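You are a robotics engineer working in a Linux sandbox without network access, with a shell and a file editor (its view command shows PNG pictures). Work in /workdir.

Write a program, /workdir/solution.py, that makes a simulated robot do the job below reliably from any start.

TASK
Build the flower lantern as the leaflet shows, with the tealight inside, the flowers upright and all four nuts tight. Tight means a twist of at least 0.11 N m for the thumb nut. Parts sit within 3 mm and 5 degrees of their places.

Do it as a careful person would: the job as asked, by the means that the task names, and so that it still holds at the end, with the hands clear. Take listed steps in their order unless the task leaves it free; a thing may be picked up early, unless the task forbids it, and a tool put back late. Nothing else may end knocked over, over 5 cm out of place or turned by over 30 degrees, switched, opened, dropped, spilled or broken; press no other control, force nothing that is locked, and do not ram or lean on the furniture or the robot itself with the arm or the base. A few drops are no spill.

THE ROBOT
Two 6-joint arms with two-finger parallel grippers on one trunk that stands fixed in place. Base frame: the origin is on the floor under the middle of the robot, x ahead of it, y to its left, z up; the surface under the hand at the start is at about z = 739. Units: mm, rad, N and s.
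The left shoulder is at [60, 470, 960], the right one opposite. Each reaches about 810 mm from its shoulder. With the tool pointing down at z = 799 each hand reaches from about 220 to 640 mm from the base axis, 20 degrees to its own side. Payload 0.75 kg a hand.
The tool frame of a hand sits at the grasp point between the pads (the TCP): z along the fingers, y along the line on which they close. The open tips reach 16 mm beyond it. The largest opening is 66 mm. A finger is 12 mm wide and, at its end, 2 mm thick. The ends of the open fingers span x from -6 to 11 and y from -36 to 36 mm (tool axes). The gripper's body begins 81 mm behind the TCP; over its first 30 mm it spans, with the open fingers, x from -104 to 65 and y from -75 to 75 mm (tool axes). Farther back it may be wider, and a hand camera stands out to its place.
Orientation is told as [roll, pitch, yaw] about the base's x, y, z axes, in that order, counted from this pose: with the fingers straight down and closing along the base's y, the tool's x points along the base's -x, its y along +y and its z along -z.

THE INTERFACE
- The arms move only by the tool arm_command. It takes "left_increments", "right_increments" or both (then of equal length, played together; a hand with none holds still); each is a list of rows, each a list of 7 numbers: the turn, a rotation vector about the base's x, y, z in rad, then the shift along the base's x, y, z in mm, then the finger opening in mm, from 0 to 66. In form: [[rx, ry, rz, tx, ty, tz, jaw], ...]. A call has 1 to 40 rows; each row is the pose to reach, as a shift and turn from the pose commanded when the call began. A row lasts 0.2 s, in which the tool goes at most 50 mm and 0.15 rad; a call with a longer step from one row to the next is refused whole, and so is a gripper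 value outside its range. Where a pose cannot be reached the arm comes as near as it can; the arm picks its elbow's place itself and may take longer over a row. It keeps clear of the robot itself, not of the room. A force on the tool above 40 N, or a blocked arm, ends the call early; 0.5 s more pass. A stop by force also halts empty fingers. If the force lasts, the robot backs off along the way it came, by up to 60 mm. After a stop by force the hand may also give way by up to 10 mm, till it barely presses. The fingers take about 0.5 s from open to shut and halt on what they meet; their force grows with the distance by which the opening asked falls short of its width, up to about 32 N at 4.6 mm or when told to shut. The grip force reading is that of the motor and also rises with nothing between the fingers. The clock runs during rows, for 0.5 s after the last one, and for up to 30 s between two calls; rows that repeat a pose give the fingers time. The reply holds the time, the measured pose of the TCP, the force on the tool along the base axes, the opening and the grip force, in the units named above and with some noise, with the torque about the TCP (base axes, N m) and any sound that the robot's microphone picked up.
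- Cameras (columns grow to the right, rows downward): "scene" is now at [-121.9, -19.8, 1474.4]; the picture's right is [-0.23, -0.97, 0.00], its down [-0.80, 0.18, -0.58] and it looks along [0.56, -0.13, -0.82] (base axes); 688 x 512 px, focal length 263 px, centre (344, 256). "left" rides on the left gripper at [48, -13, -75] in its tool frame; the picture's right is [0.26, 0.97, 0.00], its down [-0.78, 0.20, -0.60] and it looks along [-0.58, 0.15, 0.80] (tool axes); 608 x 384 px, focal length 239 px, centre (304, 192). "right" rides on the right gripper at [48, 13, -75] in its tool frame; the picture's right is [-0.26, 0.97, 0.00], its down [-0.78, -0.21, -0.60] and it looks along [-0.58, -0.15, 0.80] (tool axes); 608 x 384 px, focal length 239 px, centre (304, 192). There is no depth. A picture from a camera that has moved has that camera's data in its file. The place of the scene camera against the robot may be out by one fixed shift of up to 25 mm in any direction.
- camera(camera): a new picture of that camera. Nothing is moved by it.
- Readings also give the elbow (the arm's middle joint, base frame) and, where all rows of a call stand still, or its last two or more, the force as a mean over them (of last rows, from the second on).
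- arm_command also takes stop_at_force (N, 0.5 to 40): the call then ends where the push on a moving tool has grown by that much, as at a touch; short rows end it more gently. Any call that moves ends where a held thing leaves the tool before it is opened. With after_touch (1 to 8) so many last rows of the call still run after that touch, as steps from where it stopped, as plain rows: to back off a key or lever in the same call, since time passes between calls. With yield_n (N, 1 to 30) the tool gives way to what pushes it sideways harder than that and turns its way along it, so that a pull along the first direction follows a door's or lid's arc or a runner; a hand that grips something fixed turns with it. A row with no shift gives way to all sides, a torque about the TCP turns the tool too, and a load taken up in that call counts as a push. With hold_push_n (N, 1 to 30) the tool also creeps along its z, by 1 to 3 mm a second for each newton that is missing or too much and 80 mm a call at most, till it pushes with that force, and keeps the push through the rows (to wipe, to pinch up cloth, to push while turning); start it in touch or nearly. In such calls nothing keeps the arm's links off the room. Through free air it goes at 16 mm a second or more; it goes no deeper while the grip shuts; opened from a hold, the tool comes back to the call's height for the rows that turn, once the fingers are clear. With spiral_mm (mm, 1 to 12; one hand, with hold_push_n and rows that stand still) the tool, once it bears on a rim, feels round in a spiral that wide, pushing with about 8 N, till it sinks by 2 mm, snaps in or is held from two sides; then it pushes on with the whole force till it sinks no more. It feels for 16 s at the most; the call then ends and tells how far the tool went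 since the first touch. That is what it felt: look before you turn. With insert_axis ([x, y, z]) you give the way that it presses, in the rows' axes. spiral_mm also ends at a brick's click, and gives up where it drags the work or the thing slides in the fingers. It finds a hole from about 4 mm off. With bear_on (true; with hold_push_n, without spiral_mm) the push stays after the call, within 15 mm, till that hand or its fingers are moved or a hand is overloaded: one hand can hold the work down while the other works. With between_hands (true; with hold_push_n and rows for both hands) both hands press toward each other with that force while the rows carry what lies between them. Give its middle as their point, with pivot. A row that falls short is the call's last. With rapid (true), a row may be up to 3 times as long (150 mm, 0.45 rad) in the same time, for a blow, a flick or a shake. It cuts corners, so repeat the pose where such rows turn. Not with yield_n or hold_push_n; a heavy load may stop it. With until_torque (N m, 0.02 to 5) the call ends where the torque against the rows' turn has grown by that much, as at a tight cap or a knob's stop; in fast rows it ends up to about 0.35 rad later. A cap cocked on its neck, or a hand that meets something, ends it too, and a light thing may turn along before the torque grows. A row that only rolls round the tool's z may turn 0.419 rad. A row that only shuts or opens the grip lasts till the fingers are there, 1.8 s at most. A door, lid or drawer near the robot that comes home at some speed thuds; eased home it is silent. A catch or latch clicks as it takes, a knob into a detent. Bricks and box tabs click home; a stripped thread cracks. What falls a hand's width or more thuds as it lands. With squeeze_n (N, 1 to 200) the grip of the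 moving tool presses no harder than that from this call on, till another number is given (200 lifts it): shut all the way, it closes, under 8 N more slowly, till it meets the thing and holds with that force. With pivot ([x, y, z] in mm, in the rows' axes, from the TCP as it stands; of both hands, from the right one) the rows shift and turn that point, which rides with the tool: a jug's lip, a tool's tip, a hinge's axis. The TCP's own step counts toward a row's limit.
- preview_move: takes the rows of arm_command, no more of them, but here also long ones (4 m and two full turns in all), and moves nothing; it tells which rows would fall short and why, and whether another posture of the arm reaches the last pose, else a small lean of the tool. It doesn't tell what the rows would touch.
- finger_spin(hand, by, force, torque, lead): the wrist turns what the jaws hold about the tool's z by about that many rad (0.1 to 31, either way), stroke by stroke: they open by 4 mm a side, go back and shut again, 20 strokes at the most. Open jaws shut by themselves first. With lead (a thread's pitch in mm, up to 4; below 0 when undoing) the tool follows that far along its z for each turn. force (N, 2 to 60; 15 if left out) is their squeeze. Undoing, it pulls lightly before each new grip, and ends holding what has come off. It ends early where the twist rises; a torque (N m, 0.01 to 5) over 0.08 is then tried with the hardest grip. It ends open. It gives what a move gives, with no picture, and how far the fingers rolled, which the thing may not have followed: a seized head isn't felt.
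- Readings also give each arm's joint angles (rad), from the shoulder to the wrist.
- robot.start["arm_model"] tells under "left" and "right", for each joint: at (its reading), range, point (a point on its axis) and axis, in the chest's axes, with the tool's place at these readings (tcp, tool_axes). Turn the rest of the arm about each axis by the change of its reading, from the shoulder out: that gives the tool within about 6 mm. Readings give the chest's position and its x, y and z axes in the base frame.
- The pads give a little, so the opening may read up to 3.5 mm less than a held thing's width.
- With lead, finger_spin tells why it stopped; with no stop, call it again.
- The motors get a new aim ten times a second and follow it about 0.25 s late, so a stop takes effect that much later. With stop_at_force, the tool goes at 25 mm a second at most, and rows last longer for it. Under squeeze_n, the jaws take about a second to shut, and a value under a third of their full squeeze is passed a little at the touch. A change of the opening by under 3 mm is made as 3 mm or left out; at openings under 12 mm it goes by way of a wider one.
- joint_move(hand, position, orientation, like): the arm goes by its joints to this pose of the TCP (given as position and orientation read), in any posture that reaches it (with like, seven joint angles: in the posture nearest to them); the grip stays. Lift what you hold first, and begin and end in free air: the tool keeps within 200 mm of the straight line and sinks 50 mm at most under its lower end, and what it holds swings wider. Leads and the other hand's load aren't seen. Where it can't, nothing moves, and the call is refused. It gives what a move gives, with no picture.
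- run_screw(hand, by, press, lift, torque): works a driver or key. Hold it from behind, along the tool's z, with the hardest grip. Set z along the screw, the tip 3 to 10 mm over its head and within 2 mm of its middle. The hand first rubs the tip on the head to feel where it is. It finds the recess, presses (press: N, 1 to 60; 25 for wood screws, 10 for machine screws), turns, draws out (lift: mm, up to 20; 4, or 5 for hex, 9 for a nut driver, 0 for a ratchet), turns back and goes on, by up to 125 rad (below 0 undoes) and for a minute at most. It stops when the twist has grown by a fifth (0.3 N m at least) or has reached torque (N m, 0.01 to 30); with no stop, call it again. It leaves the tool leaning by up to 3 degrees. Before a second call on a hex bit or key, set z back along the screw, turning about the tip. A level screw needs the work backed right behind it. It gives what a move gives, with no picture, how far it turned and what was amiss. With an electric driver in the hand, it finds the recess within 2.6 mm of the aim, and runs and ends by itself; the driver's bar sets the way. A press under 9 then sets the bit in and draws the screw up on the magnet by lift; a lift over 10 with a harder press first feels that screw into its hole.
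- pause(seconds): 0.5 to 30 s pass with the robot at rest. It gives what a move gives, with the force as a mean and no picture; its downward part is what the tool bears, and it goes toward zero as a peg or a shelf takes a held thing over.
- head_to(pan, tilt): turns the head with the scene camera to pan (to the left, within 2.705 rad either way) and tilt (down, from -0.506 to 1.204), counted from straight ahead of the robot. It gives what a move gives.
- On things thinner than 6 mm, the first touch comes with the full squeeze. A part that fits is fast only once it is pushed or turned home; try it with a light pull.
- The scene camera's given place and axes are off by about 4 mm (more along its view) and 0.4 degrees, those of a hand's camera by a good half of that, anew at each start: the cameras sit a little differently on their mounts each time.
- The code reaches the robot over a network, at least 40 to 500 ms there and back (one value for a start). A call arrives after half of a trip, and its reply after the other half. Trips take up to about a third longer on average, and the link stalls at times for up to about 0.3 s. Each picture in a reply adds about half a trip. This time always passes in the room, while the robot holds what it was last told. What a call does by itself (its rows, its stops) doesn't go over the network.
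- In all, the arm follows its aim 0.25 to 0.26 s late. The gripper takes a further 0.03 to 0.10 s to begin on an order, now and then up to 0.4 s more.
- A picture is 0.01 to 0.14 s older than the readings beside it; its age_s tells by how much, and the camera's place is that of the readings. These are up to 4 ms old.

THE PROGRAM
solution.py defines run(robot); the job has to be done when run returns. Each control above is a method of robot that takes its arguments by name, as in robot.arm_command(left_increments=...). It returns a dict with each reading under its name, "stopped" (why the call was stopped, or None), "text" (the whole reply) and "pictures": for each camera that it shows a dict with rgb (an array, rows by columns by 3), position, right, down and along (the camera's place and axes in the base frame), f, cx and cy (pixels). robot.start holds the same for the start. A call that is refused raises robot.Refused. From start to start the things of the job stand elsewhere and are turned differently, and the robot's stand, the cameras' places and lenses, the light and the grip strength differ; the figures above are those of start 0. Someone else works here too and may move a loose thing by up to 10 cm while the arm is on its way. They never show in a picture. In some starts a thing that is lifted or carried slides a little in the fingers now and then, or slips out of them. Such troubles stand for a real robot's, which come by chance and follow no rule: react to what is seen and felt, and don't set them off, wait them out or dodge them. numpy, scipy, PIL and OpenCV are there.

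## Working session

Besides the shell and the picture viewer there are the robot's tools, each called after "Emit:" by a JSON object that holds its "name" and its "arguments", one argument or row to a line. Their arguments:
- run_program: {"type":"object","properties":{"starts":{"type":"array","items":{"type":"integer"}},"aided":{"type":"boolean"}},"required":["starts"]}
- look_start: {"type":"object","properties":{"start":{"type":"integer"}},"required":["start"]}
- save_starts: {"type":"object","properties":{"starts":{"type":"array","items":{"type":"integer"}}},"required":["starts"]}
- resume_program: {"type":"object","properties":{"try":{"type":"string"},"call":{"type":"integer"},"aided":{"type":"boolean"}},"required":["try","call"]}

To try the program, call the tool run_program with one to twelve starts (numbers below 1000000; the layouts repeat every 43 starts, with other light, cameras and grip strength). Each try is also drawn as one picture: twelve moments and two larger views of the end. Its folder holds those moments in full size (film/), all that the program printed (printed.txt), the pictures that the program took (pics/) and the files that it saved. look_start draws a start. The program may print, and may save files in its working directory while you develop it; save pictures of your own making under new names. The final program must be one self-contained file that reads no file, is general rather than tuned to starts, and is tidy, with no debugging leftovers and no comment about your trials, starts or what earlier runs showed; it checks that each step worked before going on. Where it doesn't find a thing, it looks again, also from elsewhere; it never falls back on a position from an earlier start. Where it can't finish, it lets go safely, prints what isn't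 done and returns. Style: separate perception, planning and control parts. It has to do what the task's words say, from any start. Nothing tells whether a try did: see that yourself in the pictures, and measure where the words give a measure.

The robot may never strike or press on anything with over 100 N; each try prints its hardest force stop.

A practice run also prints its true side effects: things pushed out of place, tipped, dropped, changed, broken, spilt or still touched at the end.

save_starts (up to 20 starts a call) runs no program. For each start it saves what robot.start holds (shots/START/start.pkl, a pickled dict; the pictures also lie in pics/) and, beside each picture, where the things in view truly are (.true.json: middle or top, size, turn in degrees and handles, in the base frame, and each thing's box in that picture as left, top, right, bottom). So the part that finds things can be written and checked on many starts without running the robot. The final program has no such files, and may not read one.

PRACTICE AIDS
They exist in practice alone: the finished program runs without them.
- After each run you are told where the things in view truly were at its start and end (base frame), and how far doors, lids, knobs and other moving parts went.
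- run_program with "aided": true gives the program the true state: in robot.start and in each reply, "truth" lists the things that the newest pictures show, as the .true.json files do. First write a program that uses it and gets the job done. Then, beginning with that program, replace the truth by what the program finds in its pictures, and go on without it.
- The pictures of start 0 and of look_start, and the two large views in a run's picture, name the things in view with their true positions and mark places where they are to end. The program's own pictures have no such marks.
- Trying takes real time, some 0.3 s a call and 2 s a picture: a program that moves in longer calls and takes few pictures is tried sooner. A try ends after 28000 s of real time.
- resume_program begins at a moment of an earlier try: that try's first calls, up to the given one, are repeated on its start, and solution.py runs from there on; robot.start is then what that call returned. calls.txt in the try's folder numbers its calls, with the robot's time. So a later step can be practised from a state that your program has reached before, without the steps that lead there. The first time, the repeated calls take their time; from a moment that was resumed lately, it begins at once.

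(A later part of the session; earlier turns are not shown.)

```bash
cd /workdir; cat dev/p9_task.py
```

```text
# ======================================================================================
# The job
# ======================================================================================

MOST_STEPS, MOST_TROUBLES, MOST_TROUBLES_IN_A_ROW, MOST_DRAGS_IN_A_ROW = 90, 12, 4, 5


class Builder:
    """Does, step by step, what the state of the bench calls for."""

    def __init__(self, robot):
        arms = {side: Arm(robot, side) for side in SIDES}
        self.bench = Bench()
        self.planner = Planner(self.bench, {side: arm.kinematics for side, arm in arms.items()})
        self.hands = {side: Hand(arm, self.planner) for side, arm in arms.items()}
        self.surveys = self.drags = 0  # the drags since a part was last built in
        self.early_views = []  # kept until the arms are calibrated
        self.calibrated = self.started = False

    def hand(self, side):
        """The hand of that side, with the other one out of its way."""
        for hand in self.hands.values():
            if hand.side != side:
                hand.park()
        return self.hands[side]

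    def calibrate(self, views):
        """Finds the cameras' colour casts, the arms' errors and the board, by which the frame is levelled."""
        for side, hand in self.hands.items():
            own = [view for view in views if view.side == side]
            hand.arm.balance = white_balance(own)
            for view in own:
                view.balance = hand.arm.balance
        calibrate(views, [view.free for view in views])
        board = find_board(views)
        self.bench.board = levelled(board)
        for hand in self.hands.values():
            hand.arm.kinematics.stand = self.bench.board @ inverse(board)
        for view in views:
            view.locate()
        self.calibrated = True

    def look_round(self):
        """Surveys the bench with both hands, and again from elsewhere while a part is missing."""
        for hand in self.hands.values():
            hand.withdraw()
        views = []
        for _ in range(2):
            views += [view for side in SIDES for view in self.hand(side).survey(self.surveys)]
            self.surveys += 1
            if not self.calibrated:
                self.early_views += views
                self.calibrate(self.early_views)
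                self.early_views = []
            take_stock(views, self.bench, [hand.part for hand in self.hands.values() if hand.part], not self.started)
            if not any(self.bench.missing(shape) for shape in SEATS):
                break

    def shift(self, sites, parts, users=None):
        """Shifts one of the parts, or else a neighbour that keeps the hands from it; tells whether it could."""
        plans = [sites.shifting(part, users) for part in parts]
        if all(plan[0] == np.inf for plan in plans):
            plans += [sites.shifting(other, keep_clear=[part]) for part in parts for other in self.planner.hindering(part)]
        cost, part, side, grip, place = min(plans, key=lambda plan: plan[0])
        if cost == np.inf:
            return False
        log("SHIFT", part.shape.name, txt(part.pose), "->", txt(place), side, "%.0f" % np.degrees(grip.tilt), "%.1f" % cost)
        hand = self.hand(side)
        hand.take(part, grip)
        if hand.placing([place]) is not None:
            hand.put([place])
        return True

    def set_down(self, hand):
        """Stands what a hand holds on a free place, a pane in a rack."""
        part, bench = hand.part, self.bench
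        if part.shape is PANE:
            places = [rack.pose for rack in bench.racks
                      if all(np.linalg.norm(pane.middle - rack.middle) > 50 for pane in bench.loose(PANE))]
        else:
            holds = [(0, hand.side, held, hand.grip.width) for held in hand.ways_held()]
            places = [self.planner.setting_down(part, holds, [(hand.side, grip) for grip in BUILDING_GRIPS[part.shape][::2]])[2]]
        if places and places[0] is not None:
            return self.hand(hand.side).put(places)
        if part.shape is not PANE:
            self.hand(hand.side).lay_down()
        raise Trouble(f"no place was found to stand the {part.shape.name} on")

    def go_on_with(self, hand):
        """Builds in, or else sets down, what a hand holds after some trouble."""
        shape = hand.part.shape
        if shape is self.bench.due() and hand.grip in BUILDING_GRIPS[shape] and (shape is PANE or not hand.part.retried):
            hand.part.retried = True
            for seat in self.bench.open_seats(shape):
                if hand.seating(seat) is not None:
                    return self.hand(hand.side).build(seat)
        self.set_down(hand)

    def retighten(self, nut):
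        grip, obstacles = BUILDING_GRIPS[NUT][0], self.planner.obstacles(nut)
        cost, side = min((self.planner.building(side, NUT, nut.seat, grip.held, grip.width, obstacles)[0], side) for side in SIDES)
        if cost == np.inf:
            raise Trouble("a nut on its rod is out of reach")
        self.hand(side).return_to(nut)
        self.hands[side].screw_down(nut)

    def move_lantern(self, sites):
        """Clears the lantern's route of one part or, if it is clear, drags the lantern."""
        blockers = sites.blockers()
        if blockers:
            sizes = sorted({part.shape.radius for part in blockers}, reverse=True)
            if not any(self.shift(sites, [part for part in blockers if part.shape.radius == size]) for size in sizes):
                raise Trouble(f"the {blockers[0].shape.name} can't be cleared out of the lantern's way")
            return
        if self.drags >= MOST_DRAGS_IN_A_ROW:
            raise Trouble(f"no place for the lantern lets the hands build in the {self.bench.due().name}")
        self.drags += 1
        side, grip, route = self.planner.dragging(sites.shifts[sites.next_route])
        log("DRAG", txt(self.bench.base.pose), route[-1], len(route), "of", len(sites.next_route), side, grip.point, "%.0f" % np.degrees(grip.tilt))
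        self.hand(side).drag(grip, route)

    def step(self):
        bench, planner, shape = self.bench, self.planner, self.bench.due()
        for hand in self.hands.values():
            if hand.part is not None:
                return self.go_on_with(hand)
        for nut in bench.built(NUT):
            if not nut.tight:
                return self.retighten(nut)
        if shape is None:
            return
        if not bench.loose(shape):
            raise Trouble(f"no {shape.name} was found")
        self.started = True
        sites = Sites(planner)
        if sites.hopeless():
            raise Trouble(f"the {shape.name}'s seat is out of the hands' reach")
        if bench.fallen() and self.shift(sites, bench.fallen()):
            return
        if len(sites.next_route) > 1:
            return self.move_lantern(sites)
        options = planner.building_options(shape)
        for seat, ways in options.items():
            plan = planner.direct(bench.loose(shape), ways)
            if plan is not None:
                part, side, grip = plan
                log("BUILD", shape.name, txt(part.pose), "seat", seat, side, "%.0f" % np.degrees(grip.tilt))
                if shape is ROOF:
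                    self.hand(side).inspect(shape, seat, grip)
                self.hand(side).take(part, grip)
                self.drags = 0
                return self.hands[side].build(seat) if self.hands[side].grip is grip else None
        users = [way[1:] for way in next(iter(options.values()))[:6]]
        if users and shape is not PANE and self.shift(sites, bench.loose(shape), users):
            return
        sites = Sites(planner, stay=False)
        if len(sites.next_route) == 1:
            raise Trouble(f"no way was found to build in the {shape.name}")
        self.move_lantern(sites)

    def undone(self):
        left = [f"{len(self.bench.open_seats(shape))} x {shape.name} not built in" for shape in SEATS if self.bench.open_seats(shape)]
        return left + ["a nut not tight" for nut in self.bench.built(NUT) if not nut.tight]

    def work(self, setbacks):
        """Builds until all is done or there has been too much trouble, that is, one of the setbacks."""
        troubles, in_a_row, unsure = 0, 0, True
        for hand in self.hands.values():
            hand.arm.take_charge()
        for _ in range(MOST_STEPS):
            if not self.undone() or troubles >= MOST_TROUBLES or in_a_row >= MOST_TROUBLES_IN_A_ROW:
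                break
            try:
                if unsure:
                    self.look_round()
                self.step()
                in_a_row, unsure = 0, False
            except setbacks as trouble:
                print(f"Trouble: {trouble}.")
                log_trouble()
                troubles, in_a_row, unsure = troubles + 1, in_a_row + 1, True

    def finish(self, setbacks):
        """Sets down whatever is still held and takes the hands away."""
        for hand, way in itertools.product(self.hands.values(), (self.set_down, Hand.lay_down)):
            try:
                hand.withdraw()
                if hand.part is not None:
                    way(hand)
                    hand.park()
            except setbacks as trouble:
                print(f"Trouble: {trouble}.")


def run(robot):
    builder, setbacks = Builder(robot), (Trouble, robot.Refused)
    builder.work(setbacks)
    builder.finish(setbacks)
    print("Not done: " + ", ".join(builder.undone()) + "." if builder.undone() else "The lantern is built.")
```

```bash
cd /workdir; ls runs/043_start322 runs/043_start322/film; cat runs/043_start322/printed.txt; cat /tmp/pp.py; cat /tmp/seg.py; cat dev/offf.py; python3 /tmp/seg.py 043_start322 043_start319 043_start313; tail -5 runs/043_start322/calls.txt | cut -c1-300
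```

```text
runs/043_start322:
calls.txt
film
film.png
pics
printed.txt
solution.py

runs/043_start322/film:
00_0s.png
01_38s.png
02_77s.png
03_154s.png
04_213s.png
05_298s.png
06_458s.png
07_628s.png
08_823s.png
09_968s.png
10_1132s.png
11_1289s.png
Trouble: the nut has tipped between the fingers.
Trouble: the nut isn't seen on its rod.
Trouble: a nut on its rod is out of reach.
Trouble: a nut on its rod is out of reach.
Trouble: a nut on its rod is out of reach.
Not done: 3 x nut not built in, a nut not tight.
import sys,glob,os,cv2,numpy as np
run=sys.argv[1]; a,b=int(sys.argv[2]),int(sys.argv[3]); d='/workdir/runs/'+run
cams=[int(l.split()[0]) for l in open(d+'/calls.txt') if l.split()[-1]=='camera']
pics=sorted((int(os.path.basename(f).split('_')[0]),os.path.getmtime(f),f) for f in glob.glob(d+'/pics/*.png') if not os.path.basename(f).startswith('000_'))
ims=[]
for n,p in zip(cams,pics):
    if a<=n<=b:
        im=cv2.imread(p[2]); im=((im/255.)**0.7*255).astype(np.uint8); im=cv2.resize(im,(426,269),interpolation=cv2.INTER_AREA); cv2.putText(im,str(n)+' '+os.path.basename(p[2]),(4,16),0,0.5,(0,255,255),1); ims.append(im)
while len(ims)%3: ims.append(np.zeros_like(ims[0]))
cv2.imwrite(sys.argv[4] if len(sys.argv)>4 else '/tmp/o.png',np.vstack([np.hstack(ims[k:k+3]) for k in range(0,len(ims),3)]))
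import sys
for run in sys.argv[1:]:
    L=[l.split() for l in open(f'/workdir/runs/{run}/calls.txt') if l.split() and l.split()[0].isdigit()]
    print(run,[(a[0],b[0],round(float(b[1])-float(a[1]))) for a,b in zip(L,L[1:]) if float(b[1])-float(a[1])>9])
# offline replay of the perception of a FINAL-build run (no logs): needs shots/START/start.pkl
exec(open('/workdir/dev/lib.py').read())
import json,re
debug=lambda *a,**k:None
class Rob: pass
class FRun:
    def __init__(s,run):
        s.dir='/workdir/runs/'+run; n=run.split('start')[1]
        r=Rob(); r.start=pickle.load(open('/workdir/shots/%s/start.pkl'%n,'rb')); s.B=Builder(r)
        s.cams=[int(l.split()[0]) for l in open(s.dir+'/calls.txt') if l.split()[-1]=='camera']
        pics=sorted((int(os.path.basename(f).split('_')[0]),os.path.getmtime(f),f) for f in glob.glob(s.dir+'/pics/*.json') if 'true' not in f and not os.path.basename(f).startswith('000_'))
        assert len(pics)==len(s.cams),(len(pics),len(s.cams))
        s.byc=dict(zip(s.cams,[p[2] for p in pics]))
    def view(s,n,opening=66):
        f=s.byc[n]; side='left' if 'left' in os.path.basename(f) else 'right'; arm=s.B.hands[side].arm
        p=json.load(open(f)); p['rgb']=cv2.imread(f[:-4]+'png')[...,::-1].copy()
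        v=View(p,side,arm.kinematics,opening); v.balance=arm.balance; v.n=n; return v
    def views(s,a,b): return [s.view(n) for n in s.cams if a<=n<=b]
def crop(v,c,r=45,size=400,text=None):
    p,d=v.project(np.array(c,float)); rp=r*v.f/d; s=size/2/rp; M=np.array([[s,0,size/2-p[0]*s],[0,s,size/2-p[1]*s]])
    im=cv2.warpAffine(v.rgb[...,::-1].copy(),M,(size,size),flags=cv2.INTER_CUBIC); im=((im/255.)**0.6*255).astype(np.uint8)
    cv2.putText(im,text or str(v.n),(4,16),0,0.55,(0,255,255),2); return im
043_start322 [('62', '63', 34)]
043_start319 [('62', '63', 34), ('123', '124', 13), ('649', '650', 11), ('735', '736', 22), ('808', '809', 10), ('909', '910', 16), ('927', '928', 10), ('1030', '1031', 11), ('1139', '1140', 12), ('1237', '1238', 14), ('1387', '1388', 14)]
043_start313 [('62', '63', 34), ('796', '797', 14), ('1071', '1072', 10), ('1125', '1126', 11)]
768 1284.4 s arm_command
769 1285.4 s arm_command
770 1286.5 s arm_command
771 1287.6 s arm_command
772 1288.6 s arm_command
```

```bash
cd /workdir; grep camera runs/043_start322/calls.txt | awk '{printf "%s(%s) ",$1,$2}'; echo; python3 /tmp/pp.py 043_start322 395 470 /tmp/o.png
```

```text
10(13.3) 12(15.7) 14(18.7) 16(21.8) 18(24.7) 20(28.9) 22(31.7) 24(34.8) 26(38.2) 28(41.2) 30(44.4) 32(47.1) 34(51.9) 37(58.2) 39(60.6) 41(63.6) 43(66.8) 45(69.8) 47(74.2) 49(76.9) 51(79.9) 53(83.3) 55(86.2) 57(89.5) 59(92.3) 61(97.1) 64(135.7) 74(147.1) 76(149.6) 78(154.0) 84(162.3) 87(171.2) 95(181.4) 97(183.8) 102(190.8) 105(200.4) 111(207.9) 113(210.3) 115(213.6) 118(217.6) 128(230.9) 131(240.0) 136(246.0) 138(248.4) 140(253.3) 143(257.2) 152(271.7) 160(282.3) 165(290.0) 170(298.1) 177(307.6) 179(314.6) 184(320.7) 186(323.2) 188(328.2) 191(332.0) 198(343.3) 206(353.6) 214(364.8) 216(370.6) 221(376.9) 223(379.3) 225(384.2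) 228(388.1) 236(400.9) 244(411.9) 251(421.5) 253(427.3) 258(433.5) 260(436.0) 262(440.8) 265(444.5) 272(456.0) 277(463.6) 282(471.4) 289(481.3) 296(490.9) 299(499.5) 305(506.8) 307(509.4) 309(514.3) 312(518.2) 318(525.8) 326(539.4) 328(545.3) 333(551.4) 335(553.8) 337(557.6) 340(561.4) 346(568.8) 354(583.4) 356(588.3) 361(594.3) 363(596.7) 365(600.0) 368(603.7) 374(611.0) 382(624.3) 384(628.0) 391(636.5) 393(639.0) 395(643.9) 398(647.8) 403(655.2) 406(659.5) 414(672.5) 417(682.7) 419(686.2) 425(693.4) 427(696.0) 429(699.4) 432(703.5) 442(716.6) 444(722.3) 452(731.7) 454(734.1) 456(742.3) 458(748.9) 460(751.8) 462(754.3) 470(766.8) 479(784.2) 481(786.8) 483(789.8) 485(792.9) 487(796.0) 489(800.3) 491(803.2) 493(806.3) 495(809.7) 497(812.7) 499(815.9) 501(818.7) 503(823.5) 506(830.1) 508(832.5) 510(835.5) 512(838.6) 514(841.6) 516(845.8) 518(848.6) 520(851.5) 522(855.0) 524(857.9) 526(861.2) 528(864.1) 530(869.0) 533(882.0) 539(890.3) 541(896.0) 546(902.0) 548(904.4) 550(912.1) 552(918.6) 554(921.6) 556(924.2) 562(934.0) 565(937.5) 567(941.9) 576(953.8) 578(958.1) 587(970.4) 589(974.6) 596(987.0) 598(989.4) 600(992.4) 602(995.5) 604(998.5) 606(1002.7) 608(1005.4) 610(1008.4) 612(1011.9) 614(1014.9) 616(1018.1) 618(1021.0) 620(1025.9) 623(1032.5) 625(1034.9) 627(1037.9) 629(1041.0) 631(1044.0) 633(1048.2) 635(1050.9) 637(1053.9) 639(1057.3) 641(1060.3) 643(1063.4) 645(1066.3) 647(1071.1) 654(1086.7) 656(1089.0) 658(1092.0) 660(1095.3) 662(1098.3) 664(1102.5) 666(1105.2) 668(1108.2) 670(1111.7) 672(1114.6) 674(1117.6) 676(1120.4) 678(1125.1) 681(1131.6) 683(1134.0) 685(1137.1) 687(1140.3) 689(1143.3) 691(1147.4) 693(1150.4) 695(1153.3) 697(1156.9) 699(1159.9) 701(1163.3) 703(1166.1) 705(1170.9) 712(1186.9) 714(1189.2) 716(1192.2) 718(1195.5) 720(1198.5) 722(1202.8) 724(1205.5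) 726(1208.5) 728(1211.9) 730(1214.9) 732(1217.9) 734(1220.7) 736(1225.5) 739(1231.7) 741(1234.1) 743(1237.0) 745(1240.2) 747(1243.3) 749(1247.4) 751(1250.2) 753(1253.1) 755(1256.5) 757(1259.5) 759(1262.8) 761(1265.6) 763(1270.3) 
```

View /workdir/runs/043_start322/film.png

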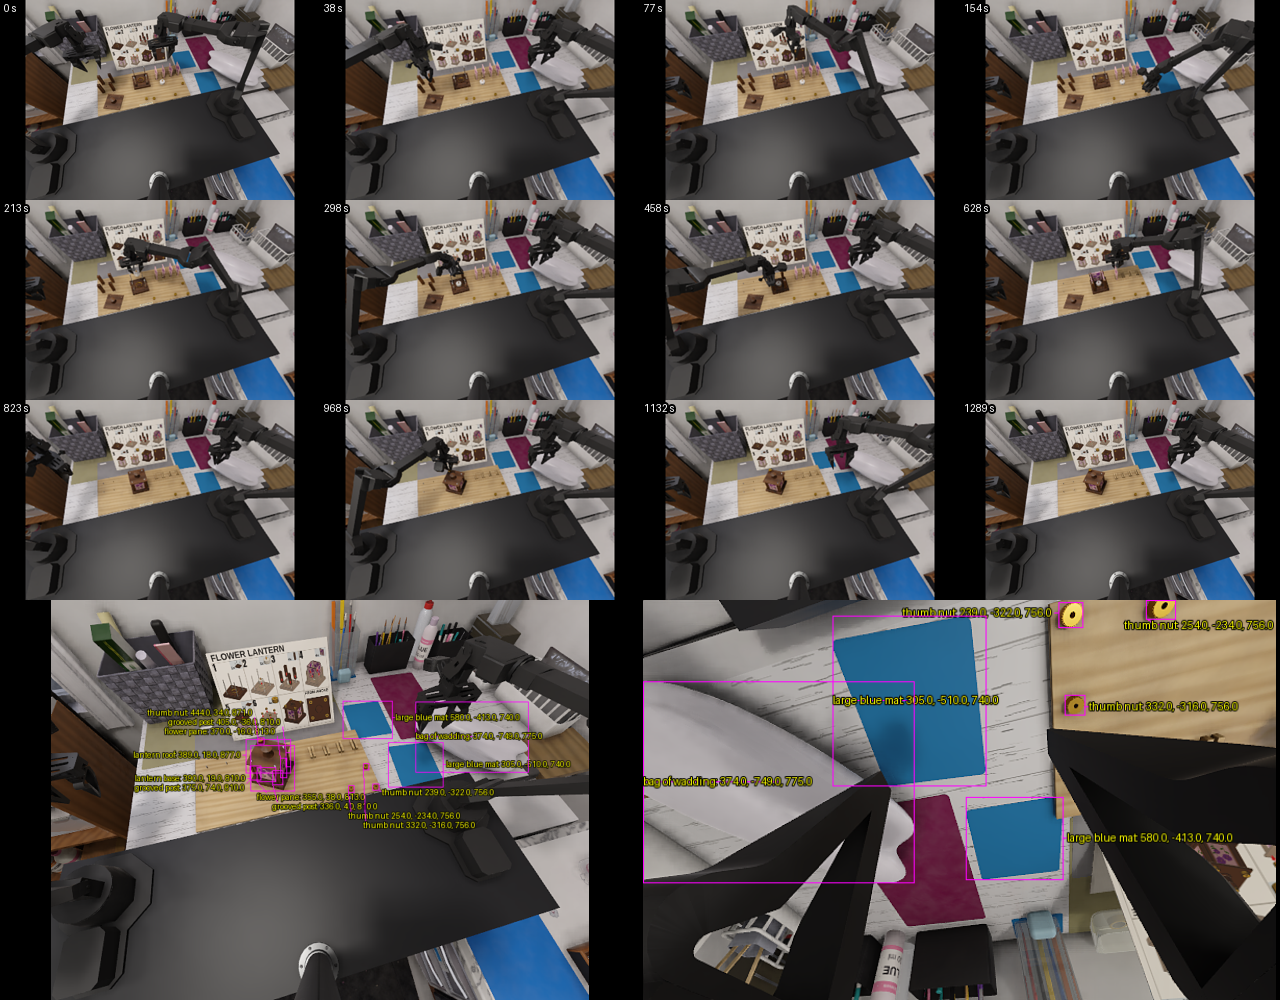

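```bash
cd /workdir; python3 /tmp/pp.py 043_start322 442 470 /tmp/o.png; python3 /tmp/pp.py 043_start322 533 590 /tmp/o2.png; sed -n 530,595p runs/043_start322/calls.txt | awk '{printf "%s:%s:%s ",$1,$2,substr($4,1,3)}'
```

```text
530:869.0:cam 531:873.0:arm 532:881.7:arm 533:882.0:cam 534:883.7:arm 535:885.4:arm 536:886.5:arm 537:887.7:arm 538:889.9:arm 539:890.3:cam 540:895.5:arm 541:896.0:cam 542:897.7:arm 543:899.3:arm 544:900.4:arm 545:901.6:arm 546:902.0:cam 547:904.0:arm 548:904.4:cam 549:911.7:arm 550:912.1:cam 551:918.3:arm 552:918.6:cam 553:921.2:arm 554:921.6:cam 555:923.9:arm 556:924.2:cam 557:926.2:arm 558:927.2:arm 559:928.8:arm 560:932.5:arm 561:933.6:arm 562:934.0:cam 563:935.5:arm 564:937.1:arm 565:937.5:cam 566:941.5:arm 567:941.9:cam 568:943.2:arm 569:944.2:arm 570:945.3:arm 571:946.3:arm 572:947.5:arm 573:951.2:arm 574:952.2:arm 575:953.5:arm 576:953.8:cam 577:957.8:arm 578:958.1:cam 579:959.4:arm 580:960.6:arm 581:961.7:arm 582:962.7:arm 583:964.0:arm 584:967.7:arm 585:968.8:arm 586:970.0:arm 587:970.4:cam 588:974.2:arm 589:974.6:cam 590:976.2:arm 591:978.3:arm 592:982.3:arm 593:983.5:arm 594:984.5:arm 595:986.7:arm 
```

View /tmp/o.png

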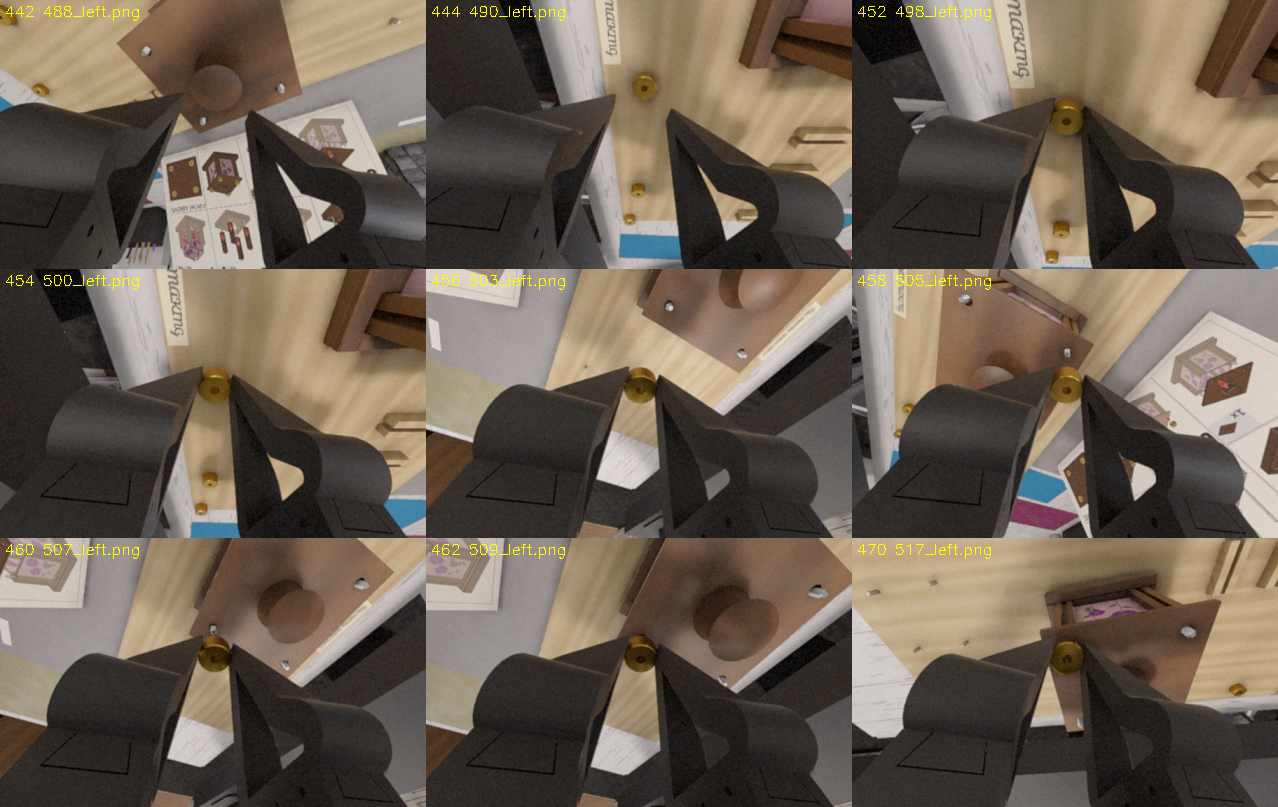

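View /tmp/o2.png

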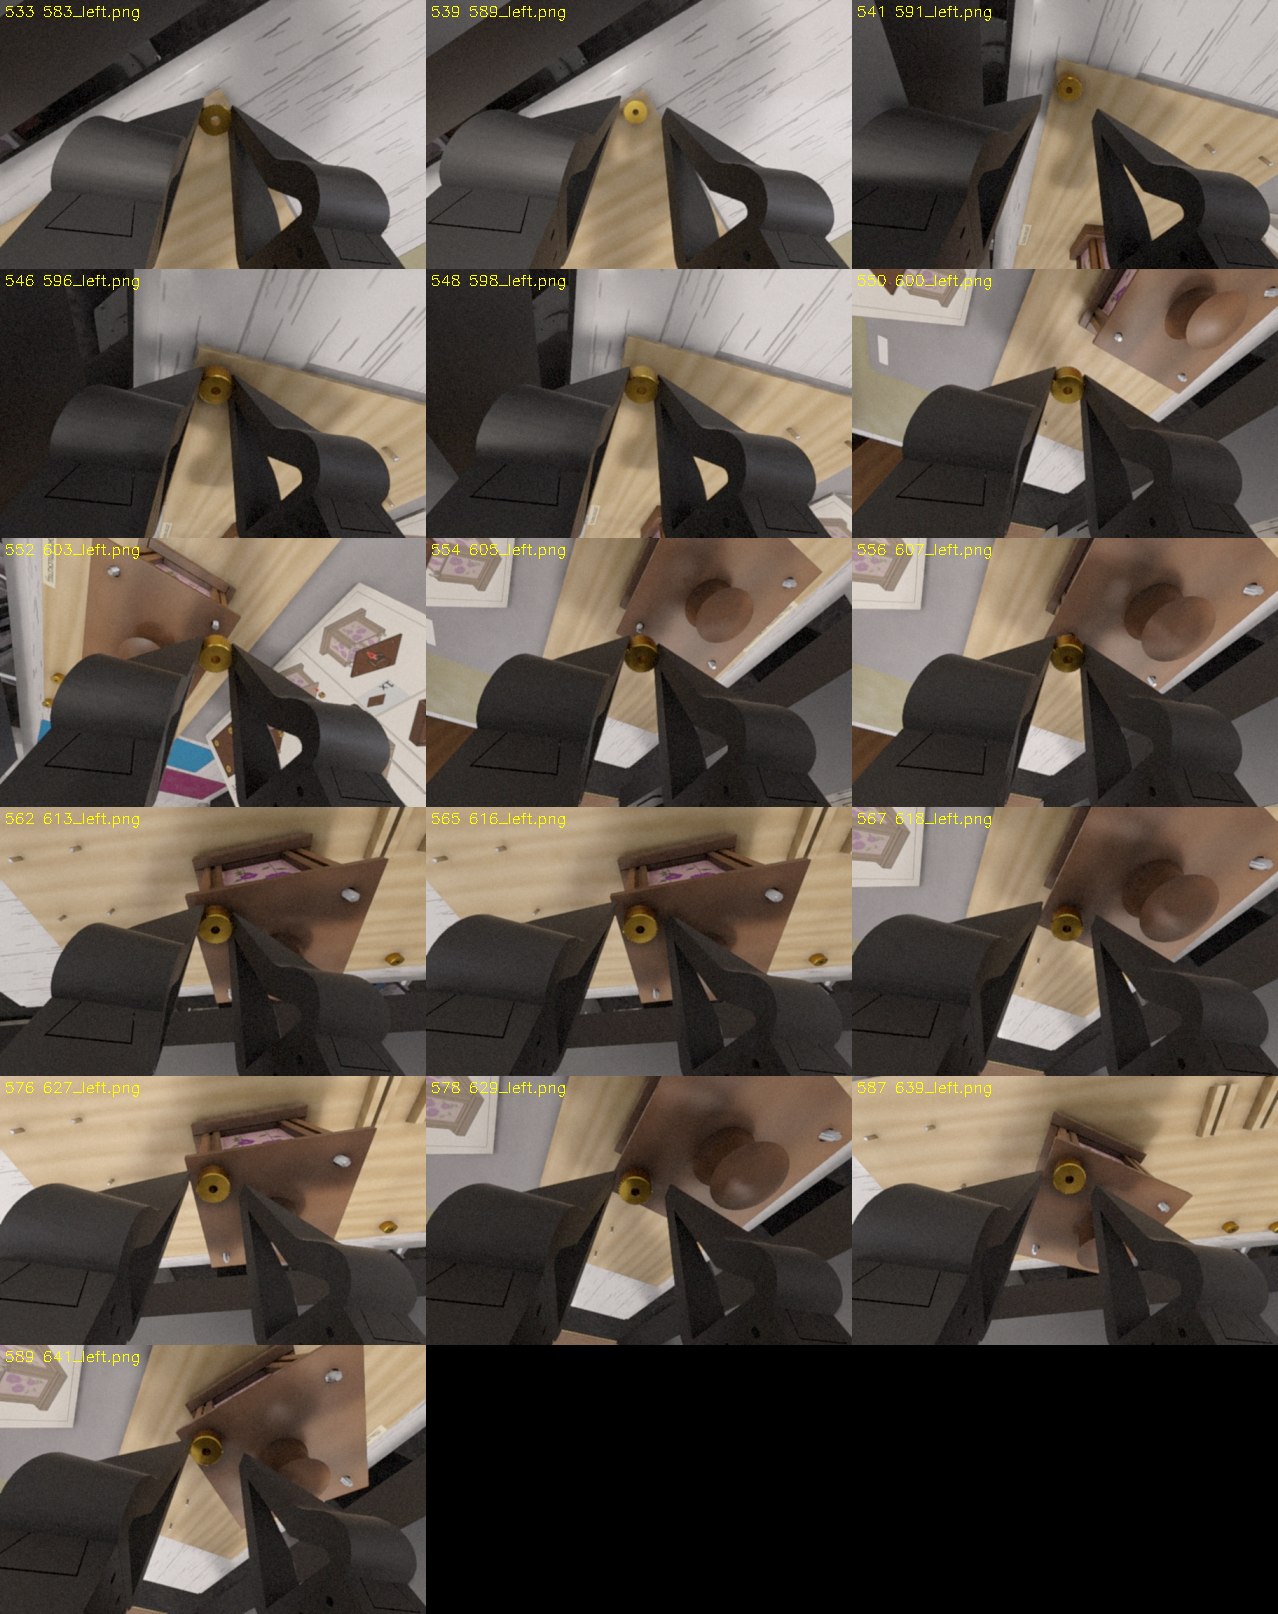

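```bash
cd /workdir; cat dev/lib.py | head -40; sed -n 1,212p dev/p4_fit.py
```

```text
# dev helper: exec all parts
import glob,sys,os,pickle,time
sys.path.insert(0,'/workdir/dev')
for _f in sorted(glob.glob('/workdir/dev/p[0-9]*.py')): exec(compile(open(_f).read(),_f,'exec'))
from mont import mont
np.set_printoptions(precision=2,suppress=True,linewidth=200)
class Thing:
    def __init__(s,shape,T): s.shape=shape; s.pose=T
def show(view,shape,T,others=(),held=False,size=450,r=None,gamma=0.7,more=(),riders=()):
    px=group_edges([Part(shape,np.eye(4)),*riders],T,view,others,held)[0]
    W=view.tool@T if held else T
    if len(px): c=(px.min(0)+px.max(0))/2; r=r or (px.max(0)-px.min(0)).max()/2+12
    else: c=view.project(W[:3,3])[0]; r=r or 80
    s=size/2/r; M=np.array([[s,0,size/2-c[0]*s],[0,s,size/2-c[1]*s]])
    im=cv2.warpAffine(view.rgb[...,::-1].copy(),M,(size,size),flags=cv2.INTER_CUBIC); im=((im/255.)**gamma*255).astype(np.uint8)
    for pts,col in [(px,(0,255,0))]+[(expected_edges(a,b,view,(),h)[0],(255,255,0)) for a,b,h in more]:
        for p in pts: cv2.circle(im,tuple(int(round(a*16)) for a in (p-c)*s+size/2),14,col,-1,cv2.LINE_AA,4)
    return im
def txt(T): return "(%.2f %.2f %.2f yaw %.2f tilt %.2f)"%(*T[:3,3],np.degrees(yaw_of(T)),np.degrees(tilt_of(T)))
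def classpic(v):
    c=v.colours.astype(np.float32)/255; pal=np.array([[0,60,160],[255,80,255],[0,255,255],[255,255,255],[90,130,110]],np.float32)
    im=np.clip(np.tensordot(c[[0,1,3,4,5]].transpose(1,2,0),pal,1),0,255); im[v.free==0]*=0.4; return im.astype(np.uint8)
def mm(d): return (d*[1,1,1,1e3,1e3,1e3]).round(2)
log=print


# ======================================================================================
# Perception: fitting a shape to the edges in pictures
# ======================================================================================

HUE_STRESSED = 2 * np.eye(3) - np.ones((3, 3)) / 3  # so that shadows count for less


def spread_of(shift, turn):
    """Covariance of a pose from the deviations along and about the three axes."""
    return np.diag(np.r_[np.broadcast_to(shift, 3), np.broadcast_to(turn, 3)] ** 2.0)


def carried(spread, lever):
    """The covariance of a pose whose origin lies by lever from that of the given one."""
    transfer = np.eye(6)
    transfer[:3, 3:] = np.cross(np.eye(3), lever).T
    return transfer @ spread @ transfer.T


class Fit:
    """A fitted pose; support is the share of the expected edges that was found, and seen is their length in pixels."""

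    def __init__(self, T, support=0.0, seen=0.0):
        self.pose, self.support, self.seen = T, support, seen


def sample(image, pixels, interpolation=cv2.INTER_LINEAR):
    pixels = pixels.astype(np.float32)
    return cv2.remap(image, pixels[..., 0], pixels[..., 1], interpolation, borderMode=cv2.BORDER_REPLICATE)


def expected_edges(shape, T, view, others, held):
    """Where the view should show edges of the shape at T (in the tool's frame if it is held):
    pixels, normals, colours, whether they are outline, lengths, and slopes by a step of T."""
    frame = view.tool if held else np.eye(4)
    world = frame @ T
    eye = apply(inverse(world), view.eye)
    points, along, outward, colours = shape.outline(eye)
    pixels, depth = view.project(apply(world, points))
    keep = (depth > 30) & (sample(view.free, pixels[None], cv2.INTER_NEAREST)[0] > 0)
    keep[keep] = ~shape.hides(points[keep], eye)
    for other in others:
        if keep.any():
            into = inverse(other.pose)
            keep[keep] = ~other.shape.hides(apply(into @ world, points[keep]), apply(into, view.eye))
    points, along, outward, colours, pixels, depth = (a[keep] for a in (points, along, outward, colours, pixels, depth))
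    way = view.project(apply(world, points + along))[0] - pixels
    normals = unit(way) @ [[0, 1], [-1, 0]]
    aside = ((view.project(apply(world, points + outward))[0] - pixels) * normals).sum(1)
    normals[aside < 0] *= -1
    slant = -(normals * (pixels - view.centre)).sum(1) / view.f
    by_shift = np.c_[normals, slant] * (view.f / depth)[:, None] @ view.camera[:3, :3].T @ frame[:3, :3]
    slopes = np.c_[by_shift, np.cross(points @ T[:3, :3].T, by_shift)]
    return pixels, normals, colours, outward.any(1), np.linalg.norm(way, axis=1) * shape.spacing, slopes


def edges_across(view, pixels, normals, colours, is_outline, reach, count):
    """Offsets and strengths of the likeliest edges along each normal."""
    offsets = np.arange(-reach - 1.5, reach + 1.6, 0.5)
    places = pixels[:, None] + offsets[:, None] * normals[:, None]
    along = (normals @ [[0, 1], [-1, 0]])[:, None]
    image = view.rgb.astype(np.float32)
    profile = sum(sample(image, places + k * along, cv2.INTER_CUBIC) for k in (-0.9, 0, 0.9)) / 3
    change = np.linalg.norm((profile[:, 2:] - profile[:, :-2]) @ HUE_STRESSED, axis=2)
    own = np.zeros(places.shape[:2])
    for colour in np.unique(colours):
        own[colours == colour] = sample(view.colours[colour], places[colours == colour]) / 255
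    before, here, after = change[:, 1:-3], change[:, 2:-2], change[:, 3:-1]
    contrast = here / (profile[:, 3:-3].mean(2) + 25)
    inner, outer = own[:, :-6], own[:, 6:]
    plain = (colours == COLOURS.index("any"))[:, None]
    suits = np.where(is_outline[:, None], inner * (1 - 0.5 * outer * ~plain), 0.6 * np.maximum(inner, outer))
    strengths = contrast ** 2 / (contrast ** 2 + 0.15 ** 2) * (0.1 + 0.9 * suits) * ((here >= before) & (here > after))
    strengths *= sample(view.free, places[:, 3:-3], cv2.INTER_NEAREST)
    peaks = offsets[3:-3] + 0.25 * (before - after) / np.minimum(before - 2 * here + after, -1e-6)
    best = np.argsort(-strengths, axis=1)[:, :count]
    return np.take_along_axis(peaks, best, 1), np.take_along_axis(strengths, best, 1)


def group_edges(members, T, view, others, held):
    """expected_edges of several parts whose poses are given in the frame T."""
    placed, rows = [Part(member.shape, T @ member.pose) for member in members], []
    for part in placed:
        *row, slopes = expected_edges(part.shape, part.pose, view, [*others, *(p for p in placed if p is not part)], held)
        slopes[:, 3:] += np.cross(part.pose[:3, 3] - T[:3, 3], slopes[:, :3])
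        rows.append((*row, slopes))
    return [np.concatenate(column) for column in zip(*rows)]


def fit_shape(shape, guess, spread, views, others=(), held=False, riders=()):
    """The pose near the guess at which the edges of the shape, and of the parts that ride on it,
    lie best on those in the views.

    A seventh unknown, by how many pixels outlines seem too wide, is fitted along.
    """
    members = [Part(shape, np.eye(4)), *riders]
    prior = np.zeros((7, 7))
    prior[:6, :6], prior[6, 6] = spread + 1e-10 * np.eye(6), 0.2 ** 2
    firmness, T = np.linalg.inv(prior), guess
    for wide in (True, False, False):
        rows = []
        for view in views:
            pixels, normals, colours, is_outline, lengths, slopes = group_edges(members, T, view, others, held)
            if len(pixels) >= 8:
                doubt = np.sqrt(np.percentile((slopes @ spread * slopes).sum(1), 90))
                reach = np.clip(round(2.5 * doubt), 3, 28) if wide else 3
                lengths = np.minimum(lengths, 3.0)
                rows.append((np.c_[slopes, is_outline], lengths, lengths / max(6.0, lengths.sum() / 80), np.full(len(pixels), reach),
                             *edges_across(view, pixels, normals, colours, is_outline, reach, 5 if wide else 3)))
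        if not rows:
            return Fit(guess)
        slopes, lengths, weights, reach, peaks, strengths = (np.concatenate(column) for column in zip(*rows))
        back = np.r_[difference(guess, T), 0]
        steps, blurs = np.zeros((1, 7)), (0.9, 0.7, 0.6, 0.6)

        def matches(blur):
            misses = peaks.astype(np.float32) - (steps @ slopes.T).astype(np.float32)[..., None]
            return strengths.astype(np.float32) * np.exp(-0.5 * np.minimum((misses / np.float32(blur)) ** 2, 50))

        def best(blur, count):
            gain = np.log1p(matches(blur).max(2) / 0.2) @ weights
            return steps[np.argsort(0.5 * ((steps - back) @ firmness * (steps - back)).sum(1) - gain)[:count]]

        if wide:
            blur = max(1.0, np.median(reach) / 6)
            draws = np.random.default_rng(0).normal(size=(int(np.clip(4e5 / len(peaks), 60, 40 * np.median(reach))), 7))
            steps = np.vstack([steps, 1.2 * draws @ np.linalg.cholesky(prior).T])
            steps, blurs = best(blur, 10), np.geomspace(blur, 0.7, 8)
        for blur in blurs:
            shares = matches(blur)
            shares = shares / (shares.sum(2, keepdims=True) + 0.15) * (weights / (0.6 * blur) ** 2)[:, None]
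            normal = (slopes.T * shares.sum(2)[:, None]) @ slopes + firmness
            steps = np.linalg.solve(normal, ((shares * peaks).sum(2) @ slopes + firmness @ back)[..., None])[..., 0]
        steps = best(0.7, 1)
        T = moved(T, steps[0, :6])
    found = np.minimum(matches(0.8)[0].max(1) / 0.4, 1)
    counts = lengths * (0.4 + 0.6 * slopes[:, 6])
    return Fit(T, found @ counts / counts.sum(), lengths.sum())


def fit_racked(guess, shift, views, others):
    """Fits a pane that stands on its edge in a rack, where it may lean either way."""
    own = np.kron(np.eye(2), levelled(guess)[:3, :3])
    spread = own @ spread_of([shift, shift / 2, 0.7], [0.025, 0.003, 0.015]) @ own.T
    guesses = [levelled(guess) @ pose(axes=rot_x(lean)) for lean in (0.075, -0.075, 0)]
    return max((fit_shape(PANE, T, spread, views, others) for T in guesses), key=lambda fit: fit.support)


def fit_nut_on_rod(guess, views, others):
    """Fits a nut on its rod, which the last stroke may have drawn aside."""
    best = Fit(guess)
    for shift in np.vstack([np.zeros(3), 4.5 * ring_directions(6)]):
        fit = fit_shape(NUT, shifted(guess, shift), spread_of([1.5, 1.5, 1], [0.002, 0.002, 1e-4]), views, others)
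        best = max(best, fit, key=lambda fit: fit.support)
        if best.support > 0.6:
            break
    return best


def fit_tipped_nut(held, view):
    """Fits a nut that is held at some other angle than was thought."""
    middle = apply(held, NUT.middle)
    guesses = [pose(middle, rot_y(turn)) @ pose(-middle) @ held for turn in (0.35, -0.35, 0.7, -0.7)]
    spread = spread_of([1.5, 0.3, 1.5], [0.004, 0.1, 0.004])
    return max((fit_shape(NUT, T, carried(spread, T[:3, 3] - middle), [view], held=True) for T in guesses), key=lambda fit: fit.support)


def fit_held(shape, held, view, pivoted=False):
    """Fits a part in the tool's frame; between the pads it may have slid down, or turned if it was pushed.
    Where that doesn't explain the view, the part is looked for farther off."""
    pads = np.array([2.0, 0.0, 8.0])
    down = unit(-view.tool[2, :3] * [1, 0, 1])

    def search(best, spread, margin, *offsets):
        for turn, aside, slide in itertools.product(*offsets):
            guess = pose(pads + slide * down + [aside, 0, 0], rot_y(turn)) @ pose(-pads) @ held
            fit = fit_shape(shape, guess, carried(spread, guess[:3, 3] - pads), [view], held=True)
            if best is None or fit.support > best.support + margin:
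                best = fit
            if best.support > 0.9:
                break
        return best

    spread = spread_of([0.5, 0.3, 0.5], [0.004, 0.03 if pivoted else 0.003 if shape is NUT else 0.015, 0.02 if shape is ROOF else 0.004])
    spread[:3, :3] += 2.5 ** 2 * np.outer(down, down)
    near = search(None, spread, 0.08, (0, -0.1, 0.1, -0.2, 0.2) if pivoted else (0,), (0,), (0, 6, 12))
    if near.support > (0.72 if shape is PANE else 0.55):
        return near
    if shape is NUT:
        tipped = fit_tipped_nut(near.pose, view)
        return tipped if tipped.support > max(near.support + 0.15, 0.5) else near
    far = search(None, spread + spread_of([2.5, 0, 1.5], [0, 0.035, 0]), 0.02, (0, -0.1, 0.1), (0, -7, 7), (0, 9, -7))
    return far if far.support > near.support + 0.12 else near


def signs_of_reversal(view, T):
    """Above 0 if the view shows a nut to be the other way up than at T, below 0 if it is that way up,
    and 0 if neither face is seen well. Only the underside, which takes the thread, is countersunk."""
    facing = unit(apply(inverse(T), view.eye) - NUT.middle)[2]
    if abs(facing) < 0.5:
        return 0.0
    centres, image = box(*[np.linspace(-0.6, 0.6, 7)] * 2, (NUT_HEIGHT * (facing > 0),)), view.rgb.astype(np.float32)

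    def rim(radius):
        inner, outer = (sample(image, view.project(apply(T, centres[:, None] + r * ring_directions(32)))[0], cv2.INTER_CUBIC)
                        for r in (radius - 0.3, radius + 0.3))
        return np.median(np.linalg.norm(outer - inner, axis=2), axis=1).max()

    countersunk = (rim(NUT_COUNTERSINK) - rim(NUT_COUNTERSINK + 1.5)) / (rim(NUT_BORE) + 1e-3)
    return np.sign(facing) * (min(countersunk, 1.0) - 0.5)
```

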